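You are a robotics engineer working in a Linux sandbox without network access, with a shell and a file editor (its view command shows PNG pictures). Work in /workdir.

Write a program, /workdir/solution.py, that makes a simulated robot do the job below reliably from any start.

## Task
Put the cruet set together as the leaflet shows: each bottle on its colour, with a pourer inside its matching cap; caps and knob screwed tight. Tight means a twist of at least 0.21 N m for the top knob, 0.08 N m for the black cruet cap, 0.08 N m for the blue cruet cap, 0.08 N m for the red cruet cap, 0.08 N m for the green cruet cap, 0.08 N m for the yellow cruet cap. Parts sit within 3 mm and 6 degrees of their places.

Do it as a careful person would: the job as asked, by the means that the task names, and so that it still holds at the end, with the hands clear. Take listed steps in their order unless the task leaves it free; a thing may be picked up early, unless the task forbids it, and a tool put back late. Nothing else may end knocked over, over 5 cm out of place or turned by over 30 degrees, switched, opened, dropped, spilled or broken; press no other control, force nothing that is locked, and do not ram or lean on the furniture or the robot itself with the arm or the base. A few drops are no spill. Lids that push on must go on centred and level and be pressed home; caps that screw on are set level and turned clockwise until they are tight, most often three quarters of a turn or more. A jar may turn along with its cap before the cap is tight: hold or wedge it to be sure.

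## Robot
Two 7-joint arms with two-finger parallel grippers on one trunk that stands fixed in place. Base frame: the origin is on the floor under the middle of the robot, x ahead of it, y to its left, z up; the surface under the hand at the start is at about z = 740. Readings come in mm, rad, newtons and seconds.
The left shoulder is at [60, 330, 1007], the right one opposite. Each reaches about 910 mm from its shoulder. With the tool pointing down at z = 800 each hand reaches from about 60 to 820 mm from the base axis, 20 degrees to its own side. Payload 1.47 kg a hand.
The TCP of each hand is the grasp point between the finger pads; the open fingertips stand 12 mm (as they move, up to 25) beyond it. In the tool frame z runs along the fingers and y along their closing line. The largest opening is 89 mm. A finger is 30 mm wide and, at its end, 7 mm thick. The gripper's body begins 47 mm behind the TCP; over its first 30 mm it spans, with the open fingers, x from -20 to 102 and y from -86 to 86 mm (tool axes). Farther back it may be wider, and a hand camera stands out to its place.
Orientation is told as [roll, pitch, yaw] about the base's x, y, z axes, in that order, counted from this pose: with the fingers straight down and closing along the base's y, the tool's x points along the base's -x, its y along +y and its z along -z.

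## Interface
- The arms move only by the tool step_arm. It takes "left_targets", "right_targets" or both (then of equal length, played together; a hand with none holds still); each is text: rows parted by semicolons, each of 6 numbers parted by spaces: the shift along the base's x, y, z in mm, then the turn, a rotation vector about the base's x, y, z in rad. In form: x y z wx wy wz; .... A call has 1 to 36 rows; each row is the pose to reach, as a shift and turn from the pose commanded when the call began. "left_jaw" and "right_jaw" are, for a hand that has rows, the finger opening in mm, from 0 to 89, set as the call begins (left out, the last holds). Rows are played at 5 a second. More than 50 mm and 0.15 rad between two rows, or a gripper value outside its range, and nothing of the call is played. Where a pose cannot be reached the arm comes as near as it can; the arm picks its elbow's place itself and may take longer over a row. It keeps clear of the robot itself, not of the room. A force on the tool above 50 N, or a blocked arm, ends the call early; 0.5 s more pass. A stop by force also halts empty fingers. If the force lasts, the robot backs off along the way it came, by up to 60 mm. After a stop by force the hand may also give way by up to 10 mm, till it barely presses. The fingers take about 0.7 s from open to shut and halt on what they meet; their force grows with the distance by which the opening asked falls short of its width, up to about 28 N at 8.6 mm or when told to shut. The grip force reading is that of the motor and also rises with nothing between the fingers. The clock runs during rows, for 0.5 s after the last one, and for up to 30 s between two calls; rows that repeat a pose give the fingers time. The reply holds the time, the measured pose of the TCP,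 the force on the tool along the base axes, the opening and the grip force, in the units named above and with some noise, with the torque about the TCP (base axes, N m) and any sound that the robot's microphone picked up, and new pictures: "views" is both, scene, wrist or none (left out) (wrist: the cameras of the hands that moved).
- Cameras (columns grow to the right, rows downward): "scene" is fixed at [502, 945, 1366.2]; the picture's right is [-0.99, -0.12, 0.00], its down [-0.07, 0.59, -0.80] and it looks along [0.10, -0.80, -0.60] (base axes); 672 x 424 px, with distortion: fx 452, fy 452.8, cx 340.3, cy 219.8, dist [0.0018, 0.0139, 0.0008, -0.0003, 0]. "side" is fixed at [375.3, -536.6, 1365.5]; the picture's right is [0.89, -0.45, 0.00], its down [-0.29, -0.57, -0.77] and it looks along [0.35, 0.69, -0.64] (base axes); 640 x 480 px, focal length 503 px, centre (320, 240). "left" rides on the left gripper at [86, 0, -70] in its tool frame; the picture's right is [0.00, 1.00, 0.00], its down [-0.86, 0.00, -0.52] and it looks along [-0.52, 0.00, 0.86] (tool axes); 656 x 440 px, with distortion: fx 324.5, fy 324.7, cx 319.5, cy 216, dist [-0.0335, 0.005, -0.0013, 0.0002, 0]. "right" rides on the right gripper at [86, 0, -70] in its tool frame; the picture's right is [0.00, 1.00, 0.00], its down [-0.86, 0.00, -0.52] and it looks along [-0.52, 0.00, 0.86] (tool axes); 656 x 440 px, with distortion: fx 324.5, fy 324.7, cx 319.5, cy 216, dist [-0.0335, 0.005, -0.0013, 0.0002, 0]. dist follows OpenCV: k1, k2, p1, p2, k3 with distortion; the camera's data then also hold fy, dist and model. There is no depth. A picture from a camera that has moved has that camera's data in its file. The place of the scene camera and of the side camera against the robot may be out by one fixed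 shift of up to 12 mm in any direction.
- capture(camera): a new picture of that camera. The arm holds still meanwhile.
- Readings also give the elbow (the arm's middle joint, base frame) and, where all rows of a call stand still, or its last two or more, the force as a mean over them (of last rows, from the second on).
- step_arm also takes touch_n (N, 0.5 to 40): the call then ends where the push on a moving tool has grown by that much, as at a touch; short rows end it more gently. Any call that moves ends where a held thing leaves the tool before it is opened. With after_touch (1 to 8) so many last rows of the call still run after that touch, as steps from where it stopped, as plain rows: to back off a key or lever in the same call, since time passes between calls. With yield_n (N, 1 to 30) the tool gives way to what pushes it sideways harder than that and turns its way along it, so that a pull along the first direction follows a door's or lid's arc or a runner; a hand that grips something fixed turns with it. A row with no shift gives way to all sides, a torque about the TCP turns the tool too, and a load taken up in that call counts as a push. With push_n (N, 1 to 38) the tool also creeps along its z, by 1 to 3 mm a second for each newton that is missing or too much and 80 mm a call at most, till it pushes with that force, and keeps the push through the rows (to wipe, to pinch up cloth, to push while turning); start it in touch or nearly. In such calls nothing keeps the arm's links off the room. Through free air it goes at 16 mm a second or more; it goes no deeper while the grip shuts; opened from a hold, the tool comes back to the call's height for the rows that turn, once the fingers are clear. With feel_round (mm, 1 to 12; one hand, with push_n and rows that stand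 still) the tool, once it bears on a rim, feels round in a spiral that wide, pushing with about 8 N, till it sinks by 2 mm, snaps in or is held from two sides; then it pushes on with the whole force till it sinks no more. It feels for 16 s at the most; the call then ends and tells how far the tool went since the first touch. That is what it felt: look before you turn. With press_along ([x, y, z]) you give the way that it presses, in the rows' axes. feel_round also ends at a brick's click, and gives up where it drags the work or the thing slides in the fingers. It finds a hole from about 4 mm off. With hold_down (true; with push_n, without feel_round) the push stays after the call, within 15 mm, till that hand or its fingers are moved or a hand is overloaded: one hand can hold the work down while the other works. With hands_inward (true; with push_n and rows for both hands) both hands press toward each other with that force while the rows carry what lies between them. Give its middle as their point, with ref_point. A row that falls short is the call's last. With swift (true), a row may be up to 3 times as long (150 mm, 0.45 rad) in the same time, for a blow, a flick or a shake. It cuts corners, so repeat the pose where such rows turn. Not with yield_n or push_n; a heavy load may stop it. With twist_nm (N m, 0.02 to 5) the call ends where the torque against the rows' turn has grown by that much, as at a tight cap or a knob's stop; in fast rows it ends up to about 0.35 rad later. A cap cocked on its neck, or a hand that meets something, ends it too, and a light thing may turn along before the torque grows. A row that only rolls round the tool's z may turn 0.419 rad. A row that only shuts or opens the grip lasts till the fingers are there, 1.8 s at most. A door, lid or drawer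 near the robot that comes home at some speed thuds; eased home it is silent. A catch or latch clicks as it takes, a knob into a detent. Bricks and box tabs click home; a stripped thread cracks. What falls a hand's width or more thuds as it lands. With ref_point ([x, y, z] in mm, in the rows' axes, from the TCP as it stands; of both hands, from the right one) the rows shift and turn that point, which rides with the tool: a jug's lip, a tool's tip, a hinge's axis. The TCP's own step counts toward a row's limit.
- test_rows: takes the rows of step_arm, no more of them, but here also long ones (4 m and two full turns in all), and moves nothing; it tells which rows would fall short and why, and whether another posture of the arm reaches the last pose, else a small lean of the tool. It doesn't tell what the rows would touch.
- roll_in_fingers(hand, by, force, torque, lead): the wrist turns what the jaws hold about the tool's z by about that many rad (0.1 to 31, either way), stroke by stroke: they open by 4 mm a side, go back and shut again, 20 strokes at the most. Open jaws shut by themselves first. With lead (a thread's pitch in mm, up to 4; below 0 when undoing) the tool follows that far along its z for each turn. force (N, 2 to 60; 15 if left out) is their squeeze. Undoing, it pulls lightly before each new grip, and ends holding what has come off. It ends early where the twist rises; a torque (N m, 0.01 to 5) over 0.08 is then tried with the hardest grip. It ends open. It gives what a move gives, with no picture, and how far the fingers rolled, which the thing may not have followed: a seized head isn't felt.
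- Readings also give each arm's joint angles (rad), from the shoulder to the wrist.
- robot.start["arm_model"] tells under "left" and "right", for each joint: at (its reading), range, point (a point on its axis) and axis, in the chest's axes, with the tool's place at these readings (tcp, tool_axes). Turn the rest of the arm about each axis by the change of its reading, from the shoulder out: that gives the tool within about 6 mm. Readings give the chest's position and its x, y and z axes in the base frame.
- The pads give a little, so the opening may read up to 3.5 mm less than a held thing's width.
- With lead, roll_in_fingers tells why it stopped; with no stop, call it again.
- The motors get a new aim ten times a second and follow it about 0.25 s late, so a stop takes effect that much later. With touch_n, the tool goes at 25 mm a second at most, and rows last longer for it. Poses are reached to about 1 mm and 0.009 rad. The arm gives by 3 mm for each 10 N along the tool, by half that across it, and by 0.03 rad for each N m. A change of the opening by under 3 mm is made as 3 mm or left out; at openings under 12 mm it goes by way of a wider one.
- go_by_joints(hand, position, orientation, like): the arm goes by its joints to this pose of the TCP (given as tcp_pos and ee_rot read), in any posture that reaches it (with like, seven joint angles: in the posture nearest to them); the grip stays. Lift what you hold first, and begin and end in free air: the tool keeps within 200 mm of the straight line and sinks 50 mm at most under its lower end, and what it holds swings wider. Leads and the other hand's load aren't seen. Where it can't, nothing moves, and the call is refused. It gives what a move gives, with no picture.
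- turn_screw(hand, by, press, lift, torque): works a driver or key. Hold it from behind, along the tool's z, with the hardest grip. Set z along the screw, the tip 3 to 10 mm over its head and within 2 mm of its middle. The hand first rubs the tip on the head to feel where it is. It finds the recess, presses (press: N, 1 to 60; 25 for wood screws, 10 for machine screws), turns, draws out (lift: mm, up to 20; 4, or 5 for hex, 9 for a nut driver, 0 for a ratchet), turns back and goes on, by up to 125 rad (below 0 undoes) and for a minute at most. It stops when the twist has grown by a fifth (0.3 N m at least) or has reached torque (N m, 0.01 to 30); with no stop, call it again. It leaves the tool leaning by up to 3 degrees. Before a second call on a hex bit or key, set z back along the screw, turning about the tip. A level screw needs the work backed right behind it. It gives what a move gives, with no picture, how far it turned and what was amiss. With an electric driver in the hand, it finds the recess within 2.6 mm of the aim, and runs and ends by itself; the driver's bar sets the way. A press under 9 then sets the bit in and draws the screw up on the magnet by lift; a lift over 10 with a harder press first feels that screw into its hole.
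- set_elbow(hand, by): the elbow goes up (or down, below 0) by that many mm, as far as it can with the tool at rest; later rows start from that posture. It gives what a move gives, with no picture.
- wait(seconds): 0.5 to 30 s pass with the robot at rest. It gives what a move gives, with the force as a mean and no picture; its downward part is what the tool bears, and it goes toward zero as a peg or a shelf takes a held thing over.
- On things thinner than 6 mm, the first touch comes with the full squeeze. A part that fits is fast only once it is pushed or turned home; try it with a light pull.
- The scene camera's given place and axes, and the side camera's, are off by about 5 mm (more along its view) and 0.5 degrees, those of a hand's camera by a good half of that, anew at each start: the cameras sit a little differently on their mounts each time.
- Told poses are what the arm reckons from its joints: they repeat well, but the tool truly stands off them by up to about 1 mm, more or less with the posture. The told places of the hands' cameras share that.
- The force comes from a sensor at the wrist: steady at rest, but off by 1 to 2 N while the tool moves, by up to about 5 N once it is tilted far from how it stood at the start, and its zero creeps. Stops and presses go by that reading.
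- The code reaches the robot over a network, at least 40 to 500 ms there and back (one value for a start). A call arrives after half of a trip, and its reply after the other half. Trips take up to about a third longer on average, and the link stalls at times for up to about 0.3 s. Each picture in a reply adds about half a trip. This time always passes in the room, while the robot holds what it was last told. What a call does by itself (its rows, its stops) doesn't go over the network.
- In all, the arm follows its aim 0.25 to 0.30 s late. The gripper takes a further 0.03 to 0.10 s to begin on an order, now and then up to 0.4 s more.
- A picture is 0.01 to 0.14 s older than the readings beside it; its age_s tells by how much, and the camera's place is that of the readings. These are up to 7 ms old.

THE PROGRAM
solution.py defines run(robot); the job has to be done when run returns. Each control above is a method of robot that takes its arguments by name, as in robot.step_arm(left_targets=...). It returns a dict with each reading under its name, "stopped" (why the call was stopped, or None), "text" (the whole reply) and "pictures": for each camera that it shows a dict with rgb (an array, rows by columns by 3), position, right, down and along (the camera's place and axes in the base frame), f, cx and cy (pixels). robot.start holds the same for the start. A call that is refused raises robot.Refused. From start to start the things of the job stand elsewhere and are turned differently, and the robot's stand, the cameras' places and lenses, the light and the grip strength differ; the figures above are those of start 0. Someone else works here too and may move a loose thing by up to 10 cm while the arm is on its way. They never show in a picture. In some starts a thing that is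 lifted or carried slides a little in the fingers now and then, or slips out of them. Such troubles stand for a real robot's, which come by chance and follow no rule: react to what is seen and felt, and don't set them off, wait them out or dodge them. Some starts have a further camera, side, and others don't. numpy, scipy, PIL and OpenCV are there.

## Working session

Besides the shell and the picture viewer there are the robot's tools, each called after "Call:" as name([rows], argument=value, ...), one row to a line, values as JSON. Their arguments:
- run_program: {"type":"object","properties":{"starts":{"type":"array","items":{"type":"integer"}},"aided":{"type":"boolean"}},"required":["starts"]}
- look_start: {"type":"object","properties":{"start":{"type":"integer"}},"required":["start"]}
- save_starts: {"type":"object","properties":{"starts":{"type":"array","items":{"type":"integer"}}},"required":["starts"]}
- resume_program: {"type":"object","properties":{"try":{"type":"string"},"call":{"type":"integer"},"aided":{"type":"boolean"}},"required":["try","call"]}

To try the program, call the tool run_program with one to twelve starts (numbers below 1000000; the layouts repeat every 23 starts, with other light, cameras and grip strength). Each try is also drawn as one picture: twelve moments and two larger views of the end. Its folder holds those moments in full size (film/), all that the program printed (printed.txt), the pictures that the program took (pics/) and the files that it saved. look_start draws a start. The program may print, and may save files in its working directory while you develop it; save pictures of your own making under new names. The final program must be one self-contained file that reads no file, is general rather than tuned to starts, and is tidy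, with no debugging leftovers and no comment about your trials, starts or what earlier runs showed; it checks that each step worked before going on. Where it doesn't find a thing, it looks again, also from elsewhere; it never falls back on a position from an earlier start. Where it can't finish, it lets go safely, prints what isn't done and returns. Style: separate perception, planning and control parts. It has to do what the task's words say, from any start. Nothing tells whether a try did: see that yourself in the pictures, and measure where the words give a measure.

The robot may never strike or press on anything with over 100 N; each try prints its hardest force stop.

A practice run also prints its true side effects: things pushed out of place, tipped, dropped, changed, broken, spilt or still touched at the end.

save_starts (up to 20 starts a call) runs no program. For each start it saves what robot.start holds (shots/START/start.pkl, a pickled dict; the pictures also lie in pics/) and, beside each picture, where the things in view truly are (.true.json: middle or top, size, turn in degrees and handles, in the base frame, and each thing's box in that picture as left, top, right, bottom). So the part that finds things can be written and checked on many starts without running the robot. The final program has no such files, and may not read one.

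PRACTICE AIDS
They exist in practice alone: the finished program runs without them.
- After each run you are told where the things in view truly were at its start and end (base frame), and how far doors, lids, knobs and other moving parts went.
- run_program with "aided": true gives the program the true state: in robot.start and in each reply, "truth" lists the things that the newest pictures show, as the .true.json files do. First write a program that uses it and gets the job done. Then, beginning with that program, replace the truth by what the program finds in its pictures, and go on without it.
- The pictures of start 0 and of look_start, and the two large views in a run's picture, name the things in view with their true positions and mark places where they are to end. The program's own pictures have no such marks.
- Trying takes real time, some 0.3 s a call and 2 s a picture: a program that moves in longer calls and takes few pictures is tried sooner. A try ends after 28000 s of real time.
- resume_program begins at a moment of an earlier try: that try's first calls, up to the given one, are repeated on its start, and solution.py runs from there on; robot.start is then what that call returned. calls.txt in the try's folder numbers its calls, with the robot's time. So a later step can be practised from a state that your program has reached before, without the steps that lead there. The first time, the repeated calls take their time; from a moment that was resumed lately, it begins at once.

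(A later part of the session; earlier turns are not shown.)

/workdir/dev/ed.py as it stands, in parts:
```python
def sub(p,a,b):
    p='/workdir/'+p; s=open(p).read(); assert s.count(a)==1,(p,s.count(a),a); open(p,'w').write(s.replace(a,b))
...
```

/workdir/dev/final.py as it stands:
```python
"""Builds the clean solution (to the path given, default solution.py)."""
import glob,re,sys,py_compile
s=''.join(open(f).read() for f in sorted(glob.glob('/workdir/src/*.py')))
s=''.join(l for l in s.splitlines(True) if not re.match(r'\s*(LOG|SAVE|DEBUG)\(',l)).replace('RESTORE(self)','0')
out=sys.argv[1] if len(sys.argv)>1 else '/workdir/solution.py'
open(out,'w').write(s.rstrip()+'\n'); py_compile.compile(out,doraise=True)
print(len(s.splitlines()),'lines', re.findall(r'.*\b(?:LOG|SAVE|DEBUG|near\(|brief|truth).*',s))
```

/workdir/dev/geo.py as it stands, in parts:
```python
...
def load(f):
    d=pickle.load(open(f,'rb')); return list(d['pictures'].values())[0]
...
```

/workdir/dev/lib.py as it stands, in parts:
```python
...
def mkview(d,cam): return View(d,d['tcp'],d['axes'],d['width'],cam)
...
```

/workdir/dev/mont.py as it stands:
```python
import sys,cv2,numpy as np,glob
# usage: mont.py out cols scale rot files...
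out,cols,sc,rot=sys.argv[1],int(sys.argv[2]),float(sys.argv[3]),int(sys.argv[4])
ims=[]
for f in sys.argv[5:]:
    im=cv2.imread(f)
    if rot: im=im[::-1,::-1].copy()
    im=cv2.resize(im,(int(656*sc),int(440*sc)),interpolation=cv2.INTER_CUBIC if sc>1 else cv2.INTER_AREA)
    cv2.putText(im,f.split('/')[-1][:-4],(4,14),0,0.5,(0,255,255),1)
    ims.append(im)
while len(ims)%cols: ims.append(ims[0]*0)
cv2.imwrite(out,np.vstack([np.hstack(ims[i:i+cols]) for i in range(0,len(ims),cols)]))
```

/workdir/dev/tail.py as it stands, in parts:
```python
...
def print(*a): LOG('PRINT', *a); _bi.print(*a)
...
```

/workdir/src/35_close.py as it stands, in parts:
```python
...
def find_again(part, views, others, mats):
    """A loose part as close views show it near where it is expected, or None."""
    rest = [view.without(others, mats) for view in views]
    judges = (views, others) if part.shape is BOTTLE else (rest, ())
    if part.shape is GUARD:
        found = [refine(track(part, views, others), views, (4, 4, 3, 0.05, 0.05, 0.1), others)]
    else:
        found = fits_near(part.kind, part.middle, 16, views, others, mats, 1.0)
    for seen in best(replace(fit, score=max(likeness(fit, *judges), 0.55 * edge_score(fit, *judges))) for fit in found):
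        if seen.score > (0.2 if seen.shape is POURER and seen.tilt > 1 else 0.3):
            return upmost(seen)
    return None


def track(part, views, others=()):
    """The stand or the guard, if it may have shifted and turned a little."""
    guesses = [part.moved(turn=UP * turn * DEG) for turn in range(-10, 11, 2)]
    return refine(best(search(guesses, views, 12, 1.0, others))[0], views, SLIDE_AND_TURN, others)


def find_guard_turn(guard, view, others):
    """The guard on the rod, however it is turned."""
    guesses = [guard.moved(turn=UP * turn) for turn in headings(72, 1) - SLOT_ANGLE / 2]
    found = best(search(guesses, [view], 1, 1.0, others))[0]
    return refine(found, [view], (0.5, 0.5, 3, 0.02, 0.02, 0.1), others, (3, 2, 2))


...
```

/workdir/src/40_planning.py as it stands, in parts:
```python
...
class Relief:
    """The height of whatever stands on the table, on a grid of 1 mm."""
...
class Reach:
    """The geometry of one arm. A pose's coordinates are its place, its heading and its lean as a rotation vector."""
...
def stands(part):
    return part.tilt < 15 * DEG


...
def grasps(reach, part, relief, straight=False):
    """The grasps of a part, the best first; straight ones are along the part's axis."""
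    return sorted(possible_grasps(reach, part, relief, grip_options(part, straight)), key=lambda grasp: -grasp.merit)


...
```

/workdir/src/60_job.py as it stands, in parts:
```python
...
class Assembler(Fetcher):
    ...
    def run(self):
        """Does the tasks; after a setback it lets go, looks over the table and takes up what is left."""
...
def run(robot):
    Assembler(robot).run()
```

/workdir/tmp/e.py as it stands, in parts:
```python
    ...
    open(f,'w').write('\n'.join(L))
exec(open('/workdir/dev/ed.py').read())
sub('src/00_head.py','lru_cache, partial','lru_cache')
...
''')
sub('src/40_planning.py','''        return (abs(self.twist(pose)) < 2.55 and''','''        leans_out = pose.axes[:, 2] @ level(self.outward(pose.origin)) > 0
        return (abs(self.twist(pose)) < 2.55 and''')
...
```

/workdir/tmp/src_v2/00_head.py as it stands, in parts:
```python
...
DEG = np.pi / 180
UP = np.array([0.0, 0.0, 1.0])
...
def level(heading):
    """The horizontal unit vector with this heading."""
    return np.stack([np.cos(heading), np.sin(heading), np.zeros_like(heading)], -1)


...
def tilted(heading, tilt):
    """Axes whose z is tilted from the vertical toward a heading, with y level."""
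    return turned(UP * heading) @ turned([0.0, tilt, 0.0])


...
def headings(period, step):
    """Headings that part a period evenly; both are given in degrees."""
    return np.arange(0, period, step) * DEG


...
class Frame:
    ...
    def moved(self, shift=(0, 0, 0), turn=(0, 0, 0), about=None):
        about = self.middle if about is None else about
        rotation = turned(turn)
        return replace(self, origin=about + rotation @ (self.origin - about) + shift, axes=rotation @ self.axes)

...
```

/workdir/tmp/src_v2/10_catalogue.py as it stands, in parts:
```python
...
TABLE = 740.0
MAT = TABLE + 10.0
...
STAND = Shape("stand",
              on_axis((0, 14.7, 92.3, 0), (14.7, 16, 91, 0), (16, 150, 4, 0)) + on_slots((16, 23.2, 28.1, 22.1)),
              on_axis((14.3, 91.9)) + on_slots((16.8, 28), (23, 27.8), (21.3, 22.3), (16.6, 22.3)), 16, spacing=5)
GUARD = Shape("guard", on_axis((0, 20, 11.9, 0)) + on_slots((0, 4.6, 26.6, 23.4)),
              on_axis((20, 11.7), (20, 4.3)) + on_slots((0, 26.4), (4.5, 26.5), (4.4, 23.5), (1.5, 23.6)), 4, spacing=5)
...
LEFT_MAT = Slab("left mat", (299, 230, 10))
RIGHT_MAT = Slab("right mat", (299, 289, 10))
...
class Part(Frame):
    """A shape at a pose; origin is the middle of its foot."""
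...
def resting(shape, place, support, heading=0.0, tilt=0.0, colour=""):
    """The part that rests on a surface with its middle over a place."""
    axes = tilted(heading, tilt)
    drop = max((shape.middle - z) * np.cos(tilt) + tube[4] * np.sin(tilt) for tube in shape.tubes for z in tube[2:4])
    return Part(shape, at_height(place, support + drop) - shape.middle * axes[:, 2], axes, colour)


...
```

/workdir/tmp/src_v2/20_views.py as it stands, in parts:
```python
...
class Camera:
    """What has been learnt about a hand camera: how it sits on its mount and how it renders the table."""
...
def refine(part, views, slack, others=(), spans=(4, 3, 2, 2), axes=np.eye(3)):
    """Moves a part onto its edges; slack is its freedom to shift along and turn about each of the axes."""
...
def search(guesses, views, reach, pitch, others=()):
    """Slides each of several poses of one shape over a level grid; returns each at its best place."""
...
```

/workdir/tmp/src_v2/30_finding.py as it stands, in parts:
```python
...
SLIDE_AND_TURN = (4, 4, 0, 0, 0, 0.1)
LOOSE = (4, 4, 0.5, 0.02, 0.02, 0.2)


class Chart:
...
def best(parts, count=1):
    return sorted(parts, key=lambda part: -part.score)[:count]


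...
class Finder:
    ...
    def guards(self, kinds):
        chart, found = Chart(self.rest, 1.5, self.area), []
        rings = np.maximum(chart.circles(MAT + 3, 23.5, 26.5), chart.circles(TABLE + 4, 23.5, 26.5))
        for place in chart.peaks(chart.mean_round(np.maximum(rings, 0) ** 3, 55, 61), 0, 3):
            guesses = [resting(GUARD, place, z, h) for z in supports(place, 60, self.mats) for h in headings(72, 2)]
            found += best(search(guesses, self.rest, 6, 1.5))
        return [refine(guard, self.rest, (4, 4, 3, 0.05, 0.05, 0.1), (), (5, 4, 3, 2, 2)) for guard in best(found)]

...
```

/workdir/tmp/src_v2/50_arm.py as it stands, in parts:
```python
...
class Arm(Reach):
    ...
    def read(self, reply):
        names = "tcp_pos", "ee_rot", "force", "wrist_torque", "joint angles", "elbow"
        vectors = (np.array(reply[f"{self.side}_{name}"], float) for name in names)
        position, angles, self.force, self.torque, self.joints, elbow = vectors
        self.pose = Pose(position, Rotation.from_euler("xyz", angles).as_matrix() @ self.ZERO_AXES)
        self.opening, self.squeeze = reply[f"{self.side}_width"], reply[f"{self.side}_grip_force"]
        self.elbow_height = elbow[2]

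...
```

```bash
cd /workdir && python3 dev/final.py && md5sum solution.py && grep -c "FAULT\|LOG(" solution.py; grep -c "FAULT drop" runs/047*/log.txt; for s in 2315 2308; do echo == $s; grep -v "^\[[0-9 ]*\]   \." runs/047_start$s/log.txt | grep -v "STAND\|PROUD" | tac | sed '/FAULT/q' | tac | cut -c1-170 | head -28; done
```

```text
2397 lines []
7f8dd5ea9028f9965cbbc7b366f84958  solution.py
0
runs/047_start2301/log.txt:1
runs/047_start2304/log.txt:9
runs/047_start2306/log.txt:5
runs/047_start2308/log.txt:4
runs/047_start2310/log.txt:5
runs/047_start2312/log.txt:9
runs/047_start2315/log.txt:6
runs/047_start2319/log.txt:9
== 2315
[954 1787] FAULT drop pourer(388.4,50.9,794.4 t54 h25.3 s0.42)
[956 1790] PRINT Setback on trying to fit the pourer: dropped
[997 1844] SURVEY stand(360.3,336.0,740.0 t0 h-108.5 s0.68) 7 6 yellow cap(736.0,-105.1,749.2 t2 h0.2 s0.89) blue cap(675.8,-132.2,749.1 t1 h0.3 s0.87) red cap(483.5,-130
[997 1844] ==== FIT pourer
[1015 1898] SPOT [420. 250. 740.]
[1086 1918] PRINT Setback on trying to fit the pourer: there is no room for the hand
[1127 1984] SURVEY stand(419.8,250.2,740.0 t0 h-108.2 s0.71) 7 7 blue cap(676.0,-132.4,749.2 t1 h0.1 s0.87) yellow cap(736.5,-105.0,749.1 t2 h0.1 s0.87) red cap(483.7,-13
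[1127 1984] ==== FIT pourer
[1157 2067] INSPECT pourer(455.6,-24.8,747.1 t73 h92.5 s0.28) -> pourer(454.4,-25.3,746.7 t72 h90.7 s0.35)
[1157 2067]    TRUTH pourer [455.0, -13.0, 750.0] -9.0 73 [733.0, 768.0]
[1158 2067] GRASP right 4.3 38.0 [445.3 -13.  772.4   0.   -0.    0. ] [392.7   5.1 772.4   0.7  -0.    0. ]
[1160 2073] PRINT Setback on trying to fit the pourer: the right hand met something
[1200 2128] SURVEY stand(419.9,250.5,740.0 t0 h-108.4 s0.68) 7 6 yellow cap(735.9,-105.0,749.5 t2 h0.1 s0.89) blue cap(675.3,-132.2,749.6 t1 h0.0 s0.88) black cap(560.5,-
[1200 2128] ==== FIT pourer
[1230 2199] INSPECT pourer(455.4,-24.0,746.9 t75 h92.7 s0.28) -> pourer(454.3,-25.3,746.9 t73 h90.6 s0.37)
[1230 2199]    TRUTH pourer [455.0, -13.0, 750.0] -9.0 73 [733.0, 768.0]
[1231 2199] GRASP right 4.4 38.0 [447.8 -13.  774.6   0.    0.   -0.3] [399.4  10.7 775.2   1.   -0.    0. ]
[1234 2207] PRINT Setback on trying to fit the pourer: the right hand shut to 15 mm instead of 26 mm
[1276 2264] SURVEY stand(419.9,250.4,740.0 t0 h-108.3 s0.70) 7 7 yellow cap(736.5,-105.3,749.3 t2 h0.2 s0.89) blue cap(676.3,-132.1,749.4 t1 h-0.0 s0.87) red cap(484.1,-1
[1276 2264] ==== FIT pourer
[1305 2333] INSPECT pourer(445.3,19.8,747.2 t72 h22.9 s0.19) -> pourer(445.7,19.6,746.7 t71 h23.8 s0.33)
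[1305 2333]    TRUTH pourer [456.0, 24.0, 752.0] -133.0 65 [735.0, 768.0]
[1317 2360] INSPECT pourer(455.4,-27.7,747.1 t72 h93.6 s0.25) -> pourer(452.5,-28.5,746.8 t73 h88.9 s0.32)
[1317 2360]    TRUTH pourer [454.0, -16.0, 750.0] -6.0 73 [733.0, 768.0]
[1318 2360] GRASP right 3.4 34.0 [440.4 -15.9 771.9  -0.   -0.   -0.5] [369.8 -64.  775.4   0.7  -0.    0. ]
[1321 2368] PRINT Setback on trying to fit the pourer: the right hand shut to 16 mm instead of 26 mm
[1363 2424] SURVEY stand(419.9,250.4,740.0 t0 h-108.3 s0.72) 7 7 blue cap(677.4,-132.3,749.3 t1 h-0.0 s0.87) red cap(485.4,-129.5,749.4 t1 h-0.2 s0.85) yellow cap(737.7,-
[1363 2424] ==== FIT pourer
== 2308
[480 889] FAULT drop guard(474.7,135.9,903.0 t13 h37.4 s0.64)
[482 891] PRINT Setback on trying to fit the guard: dropped
[523 940] SURVEY stand(409.1,71.5,740.0 t0 h-134.4 s0.79) 18 18 guard(490.1,150.3,745.1 t3 h42.4 s0.47) yellow bottle(616.4,-69.2,750.1 t0 h-0.0 s0.83) green bottle(592.7
[523 940] ==== FIT guard
[525 973] CHECK guard [ 0.8 -0.6 -2.2] 0.17
[525 973]    TRUTH ring guard [494.0, 148.0, 764.0] 59.0 10 [738.0, 791.0]
[527 976] CHECK guard [ 1.   1.2 -2.3] 0.18
[527 976]    TRUTH ring guard [494.0, 148.0, 764.0] 59.0 10 [738.0, 791.0]
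[529 981] CHECK guard [ 0.3 -1.2 -1.5] 0.21
[529 981]    TRUTH ring guard [494.0, 148.0, 764.0] 59.0 10 [738.0, 791.0]
[539 993] INSPECT guard(490.1,150.3,745.1 t3 h42.4 s0.47) -> guard(487.5,149.9,749.3 t3 h40.4 s0.64)
[539 993]    TRUTH ring guard [494.0, 148.0, 764.0] 59.0 10 [738.0, 791.0]
[540 993] GRASP left 7.1 36 [488.9 151.2 783.1  -0.3  -0.    0. ] final
[542 1001] PRINT Setback on trying to fit the guard: the left hand met something
[582 1050] SURVEY stand(408.8,71.4,740.0 t0 h-134.5 s0.79) 18 18 guard(490.5,148.5,743.4 t1 h43.2 s0.38) yellow bottle(616.4,-69.5,750.4 t0 h-0.0 s0.84) green bottle(592.
[582 1050] ==== FIT guard
[584 1083] CHECK guard [ 1.1 -0.6 -1.2] 0.17
[584 1083]    TRUTH ring guard [495.0, 148.0, 764.0] 59.0 10 [738.0, 791.0]
[586 1086] CHECK guard [ 0.5  1.  -1.7] 0.18
[586 1086]    TRUTH ring guard [495.0, 148.0, 764.0] 59.0 10 [738.0, 791.0]
[588 1091] CHECK guard [ 0.2 -1.2 -1.7] 0.27
[588 1091]    TRUTH ring guard [495.0, 148.0, 764.0] 59.0 10 [738.0, 791.0]
[598 1102] INSPECT guard(490.5,148.5,743.4 t1 h43.2 s0.38) -> guard(488.0,149.4,747.2 t2 h40.3 s0.58)
[598 1102]    TRUTH ring guard [495.0, 148.0, 764.0] 59.0 10 [738.0, 791.0]
[599 1102] GRASP left 7.1 36 [488.6 150.2 781.    0.   -0.    0. ] final
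[601 1109] PRINT Setback on trying to fit the guard: the left hand met something
[641 1160] SURVEY stand(409.3,71.8,740.0 t0 h-134.8 s0.79) 18 18 guard(492.6,148.3,743.8 t2 h43.1 s0.48) yellow bottle(616.6,-69.4,749.9 t0 h-0.0 s0.85) green bottle(592.
[641 1160] ==== FIT guard
```

```bash
cd /workdir && python3 - <<'E'
import glob,json,numpy as np,subprocess
sel=[]
for s,zmax in ((2301,1040),(2306,960),(2308,1005),(2315,940)):
    fs=sorted(glob.glob(f'runs/047_start{s}/pics/*.json'),key=lambda f:int(f.split('/')[-1].split('_')[0]))
    fs=[f for f in fs if 'true' not in f and json.load(open(f))['position'][2]<zmax]
    sel+=[f[:-5]+'.png' for f in fs[-3:]]
subprocess.run(['python3','dev/mont.py','tmp/a.png','3','0.75','0']+sel)
E
```

```text
(no output)
```

View /workdir/tmp/a.png

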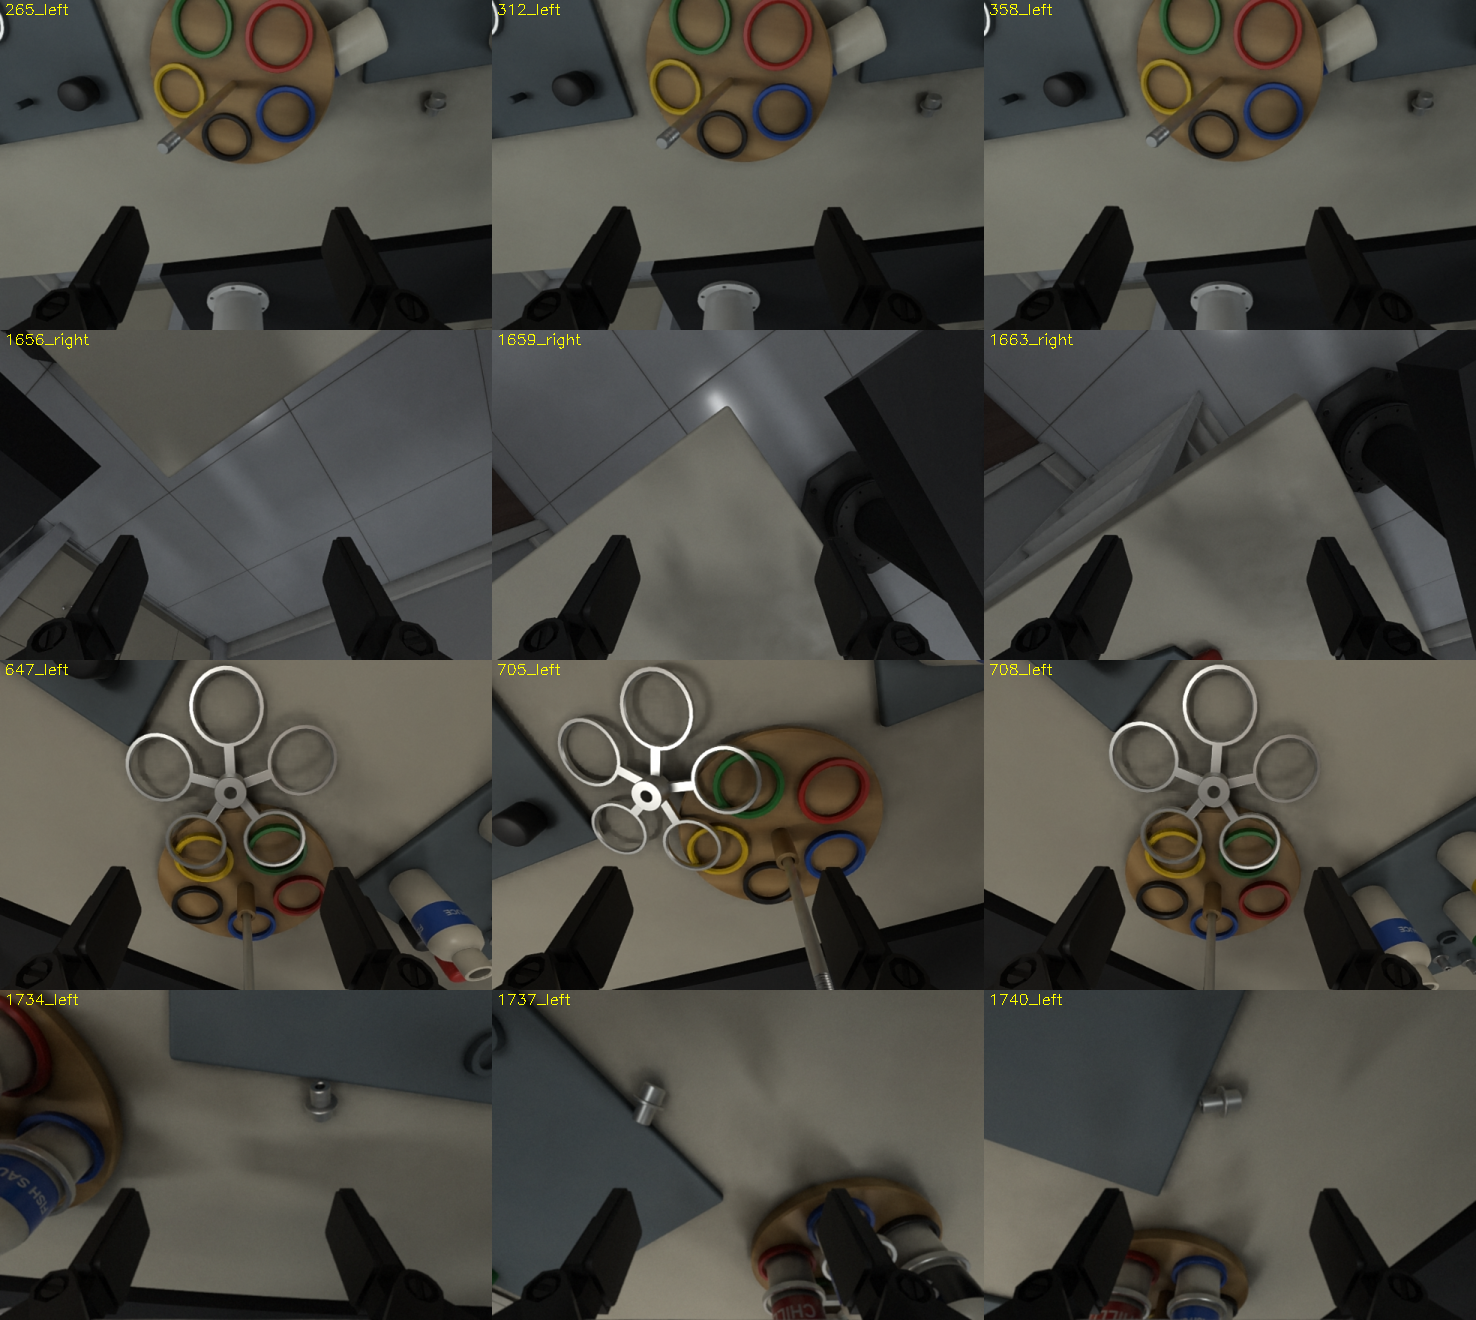

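```bash
cd /workdir && cat dev/lib.py | head -40; sed -n '/^def search/,/^def refine/p' src/20_views.py; sed -n '/^def resting/,/^def upmost/p' src/10_catalogue.py; python3 - <<'E'
import glob,re
n=0
for f in sorted(glob.glob('/workdir/runs/0[34][0-9]_*/log.txt')):
    step=''
    for l in open(f):
        m=re.search(r'==== (?:FIT|TIGHTEN) (.*)',l)
        if m: step=m[1]
        m=re.search(r'INSPECT ([a-z ]+)\(.*? t(\d+)',l)
        if m and m[1]!=step: print(f.split('/')[-2],step,'<-',m[1],m[2])
sc=[]
for f in sorted(glob.glob('/workdir/runs/0[34][0-9]_*/log.txt')):
    for l in open(f):
        m=re.search(r'INSPECT guard.*-> guard\(.* t(\d+) h\S+ s([\d.]+)',l)
        if m: sc.append('%s/%s'%(m[1],m[2]))
print(' '.join(sc))
E
```

```text
import glob,pickle,time,sys
for _f in sorted(glob.glob('/workdir/src/*.py')): exec(compile(open(_f).read(),_f,'exec'))
np.set_printoptions(precision=2,suppress=True,linewidth=160)
ALL=[23,24,25,26,4,5,6,7,8,9,10,11]; OLD=[0,1,2,3]
def shots(s): return pickle.load(open(f'/workdir/data/s{s}.pkl','rb'))
def mkview(d,cam): return View(d,d['tcp'],d['axes'],d['width'],cam)
def truths(S):
    T={}
    for d in S:
        for t in d['truth'] or []:
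            T[(t['name'],tuple(np.round(np.array(t['centre'])/8)) if t['name']=='pourer' else 0)]=t
    out=[]
    for t in T.values():
        if not any(o['name']==t['name'] and norm(np.subtract(o['centre'],t['centre']))<4 for o in out): out.append(t)
    return out
def overlay(view,parts,centre=None,half=60,zoom=4,others=(),gamma=0.7):
    im=np.clip(view.picture['rgb']/view.camera.tint*0.7,0,1)**gamma
    im=(255*im[...,::-1]).astype(np.uint8)
    if centre is None: c=np.array([328,220.]); size=(656*zoom,440*zoom)
    else: c=view.project(np.array(centre,float)); size=(int(2*half*zoom),)*2
    M=np.array([[zoom,0,size[0]/2-zoom*c[0]],[0,zoom,size[1]/2-zoom*c[1]]])
    out=cv2.warpAffine(im,M,size,flags=cv2.INTER_CUBIC)
    for p in parts:
        pts,_=visible_edges(p,view,[o for o in others if o is not p])
        for q in view.project(pts)@M[:,:2].T+M[:,2]:
            if 0<=q[0]<size[0]-1 and 0<=q[1]<size[1]-1: out[int(q[1]+.5-(zoom>2)*.5):int(q[1]+.5-(zoom>2)*.5)+1+(zoom>2),int(q[0]+.5-(zoom>2)*.5):int(q[0]+.5-(zoom>2)*.5)+1+(zoom>2)]=(255,0,255)
    return out
def sheet(ims,cols,name='a'):
    h=max(i.shape[0] for i in ims); w=max(i.shape[1] for i in ims)
    ims=[np.pad(i,((0,h-i.shape[0]),(0,w-i.shape[1]),(0,0))) for i in ims]
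    while len(ims)%cols: ims.append(ims[0]*0)
    cv2.imwrite(f'/workdir/tmp/{name}.png',np.vstack([np.hstack(ims[i:i+cols]) for i in range(0,len(ims),cols)]))
def label(im,t): cv2.putText(im,t,(3,13),0,.45,(0,255,255),1); return im

def shape_of(t):
    n=t['name']
    for k,sh in (('stand',STAND),('guard',GUARD),('short',SHORT_SLEEVE),('long',LONG_SLEEVE),('knob',KNOB),('cap',CAP),('banded',BOTTLE),('pourer',POURER)):
        if k in n: return sh
def setup(s):
    S=shots(s); cams={}; FV=[]
def search(guesses, views, reach, pitch, others=()):
    """Slides each of several poses of one shape over a level grid; returns each at its best place."""
    line = np.arange(-reach, reach + 1e-6, pitch)
    shifts = np.array([(x, y) for x in line for y in line if np.hypot(x, y) <= reach + pitch / 2], np.float32)
    shape = guesses[0].shape
    batch = max(1, 100000 // (len(shape.rim_points) * (len(shifts) + 8 * len(shape.hulls))))
    scores = np.vstack([shift_scores(guesses[i:i + batch], views, shifts, others)
                        for i in range(0, len(guesses), batch)])
    return [replace(guess.moved((*shifts[s.argmax()], 0)), score=s.max()) for guess, s in zip(guesses, scores)]


def shift_scores(guesses, views, shifts, others):
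    """The edge score of each of several poses of one shape at each of several level shifts."""
    shape = guesses[0].shape
    origins, axes = np.array([guess.origin for guess in guesses]), np.array([guess.axes for guess in guesses])
    total, weight = np.zeros((len(guesses), len(shifts))), np.zeros(len(guesses))
    for view in views:
        points, tangents, shows = shape.outline(np.einsum("hi,hij->hj", view.eye - origins, axes))
        which, index = np.nonzero(shows)
        points = origins[which] + np.einsum("nij,nj->ni", axes[which], points[shows])
        tangents = np.einsum("nij,nj->ni", axes[which], tangents[index])
        screens = screens_for(view, guesses[0].middle, shape.radius + shape.height / 2, others)
        seen = ~screened(points, view.eye, screens)
        which, points, tangents = which[seen], points[seen], tangents[seen]
        pixels, normals, fullness = (a.astype(np.float32) for a in view.normals(points, tangents))
        rate = np.stack([view.project(points + e) - pixels for e in np.eye(3)[:2]], 1).astype(np.float32)
        votes = view.agreement(pixels[:, None] + shifts @ rate, normals[:, None])
        share = ((which == np.arange(len(guesses))[:, None]) * fullness).astype(np.float32)
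        total += share @ votes
        weight += share.sum(1)
    return total / (weight[:, None] + 10)


def resting(shape, place, support, heading=0.0, tilt=0.0, colour=""):
    """The part that rests on a surface with its middle over a place."""
    axes = tilted(heading, tilt)
    drop = max((shape.middle - z) * np.cos(tilt) + tube[4] * np.sin(tilt) for tube in shape.tubes for z in tube[2:4])
    return Part(shape, at_height(place, support + drop) - shape.middle * axes[:, 2], axes, colour)


def upmost(part):
030_start79  <- blue cap 1
031_start79  <- blue cap 1
035_start100 short sleeve <- long sleeve 0
040_start51  <- short sleeve 0
040_start51  <- long sleeve 0
040_start51  <- knob 0
040_start51  <- knob 1
040_start51  <- green bottle 0
040_start51  <- pourer 0
040_start51  <- pourer 0
040_start51  <- yellow cap 1
040_start51  <- yellow cap 0
040_start51  <- black cap 0
040_start51  <- black cap 0
040_start55  <- short sleeve 0
040_start55  <- long sleeve 0
040_start55  <- long sleeve 90
040_start55  <- long sleeve 0
040_start55  <- knob 1
040_start55  <- red bottle 90
040_start55  <- red bottle 90
040_start55  <- red bottle 8
040_start55  <- pourer 1
040_start55  <- red cap 0
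040_start55  <- red cap 0
040_start55  <- blue cap 0
040_start55  <- blue cap 0
042_start85384 short sleeve <- long sleeve 0
047_start2306 pourer <- blue cap 0
047_start2312 pourer <- red cap 90
047_start2315 pourer <- red cap 1
0/0.88 0/0.84 0/0.83 0/0.89 0/0.91 0/0.84 0/0.88 0/0.81 0/0.88 0/0.91 0/0.88 0/0.89 0/0.90 0/0.91 0/0.80 0/0.84 0/0.87 0/0.88 0/0.90 0/0.90 0/0.89 0/0.85 0/0.84 0/0.86 0/0.89 0/0.86 0/0.91 0/0.90 0/0.88 0/0.85 0/0.84 0/0.89 0/0.91 0/0.85 0/0.86 0/0.88 0/0.90 0/0.90 0/0.89 0/0.91 0/0.88 0/0.89 0/0.83 12/0.75 0/0.87 4/0.69 2/0.64 3/0.64 2/0.58 2/0.60 0/0.84 0/0.88 0/0.89 0/0.87
```

```bash
cd /workdir && python3 - <<'E'
exec(open('dev/ed.py').read())
# B: leaning guard
sub('src/35_close.py','''        found = [refine(track(part, views, others), views, (4, 4, 3, 0.05, 0.05, 0.1), others)]
''','''        found = guard_fits(part, views, others)
''')
sub('src/35_close.py','''def find_guard_turn(''','''def guard_fits(guard, views, others):
    """Poses of the loose guard; if it does not fit well as it was seen, also ones with one side up on something."""
    found = [refine(track(guard, views, others), views, SWAYING, others)]
    if found[0].score < 0.75:
        guesses = [resting(GUARD, found[0].middle, z, found[0].heading).moved(GUARD.radius * tilt * UP, tilt * level(h))
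                   for z, tilt, h in product((TABLE, MAT), (0.08, 0.16, 0.24), headings(360, 30))]
        found += [refine(fit, views, SWAYING, others) for fit in best(search(guesses, views, 12, 1.0, others), 5)]
    return found


def find_guard_turn(''')
sub('src/30_finding.py','''LOOSE = (4, 4, 0.5, 0.02, 0.02, 0.2)
''','''LOOSE = (4, 4, 0.5, 0.02, 0.02, 0.2)
SWAYING = (4, 4, 3, 0.05, 0.05, 0.1)
''')
sub('src/30_finding.py','''self.rest, (4, 4, 3, 0.05, 0.05, 0.1), ()''','''self.rest, SWAYING, ()''')
sub('src/40_planning.py','''    return part.tilt < 15 * DEG
''','''    return part.tilt < 15 * DEG or part.shape is GUARD
''')
E
cat > tmp/o2.py <<'E'
exec(open('/workdir/dev/lib.py').read())
def brief(p): return p and '%s(%.1f,%.1f,%.1f t%.0f h%.1f s%.2f)' % (p.name, *p.origin, p.tilt / DEG, p.heading / DEG, p.score)
def load(run):
    out=[]
    with open(f'/workdir/runs/{run}/views.pkl','rb') as f:
        while True:
            try: out.append(pickle.load(f))
            except EOFError: return out
def view(d):
    d=dict(d); d['rgb']=cv2.imdecode(d['rgb'],1); c=Camera(); vars(c).update(d['cam']); return mkview(d,c)
if __name__=='__main__':
  D=load('047_start2308')
  mats=[Part(LEFT_MAT,np.array([615,360,740.]),tilted(0,0)),Part(RIGHT_MAT,np.array([615,-155,740.]),tilted(0,0))]
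  st=resting(STAND,np.array([409,71.5,0]),TABLE,-134.4*DEG)
  for (a,b),g in (((530,539),(490.1,150.3,745.1,42.4)),((589,598),(490.5,148.5,743.4,43.2)),((648,658),(492.6,148.3,743.8,43.1))):
    V=[view(d) for d in D if a<=d['call']<=b][-2:]
    t=time.time()
    p=resting(GUARD,np.array(g[:3]),g[2],g[3]*DEG)
    print([brief(x) for x in guard_fits(p,V,[st])],time.time()-t)
    s=find_again(p,V,[st],mats); print(brief(s), s.axis)
    G=grasps(Reach('left'),s,Relief([st,*mats]),True); print(len(G),[round(x.merit,1) for x in G[:3]])
E
python3 tmp/o2.py
```

```text
['guard(487.4,150.0,749.3 t3 h40.3 s0.66)', 'guard(488.0,150.0,755.1 t10 h40.6 s0.87)', 'guard(488.0,150.0,755.1 t10 h40.6 s0.87)', 'guard(488.2,150.1,755.6 t9 h40.6 s0.87)', 'guard(488.1,150.1,755.7 t9 h40.6 s0.87)', 'guard(488.3,150.3,757.7 t12 h40.6 s0.79)'] 0.6112008094787598
guard(488.2,150.1,755.6 t9 h40.6 s0.81) [0.11 0.12 0.99]
39 [np.float64(6.9), np.float64(6.9), np.float64(6.9)]
['guard(488.0,149.6,748.1 t2 h40.3 s0.65)', 'guard(488.6,149.7,755.2 t10 h40.7 s0.87)', 'guard(488.6,149.7,755.2 t10 h40.7 s0.87)', 'guard(488.9,150.0,756.7 t8 h40.7 s0.83)', 'guard(488.8,149.8,755.8 t9 h40.7 s0.86)', 'guard(488.9,150.0,757.8 t12 h40.7 s0.78)'] 0.5699622631072998
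guard(488.6,149.7,755.2 t10 h40.7 s0.82) [0.12 0.13 0.99]
39 [np.float64(6.9), np.float64(6.9), np.float64(6.9)]
['guard(489.5,149.2,747.9 t2 h40.5 s0.65)', 'guard(490.1,149.3,755.0 t10 h40.8 s0.87)', 'guard(490.1,149.4,755.0 t10 h40.8 s0.87)', 'guard(490.3,149.6,756.2 t8 h40.8 s0.84)', 'guard(490.3,149.4,755.6 t9 h40.8 s0.86)', 'guard(490.4,149.6,757.8 t12 h40.8 s0.78)'] 0.6101565361022949
guard(490.1,149.3,755.0 t10 h40.8 s0.85) [0.12 0.12 0.99]
39 [np.float64(6.9), np.float64(6.9), np.float64(6.9)]
```

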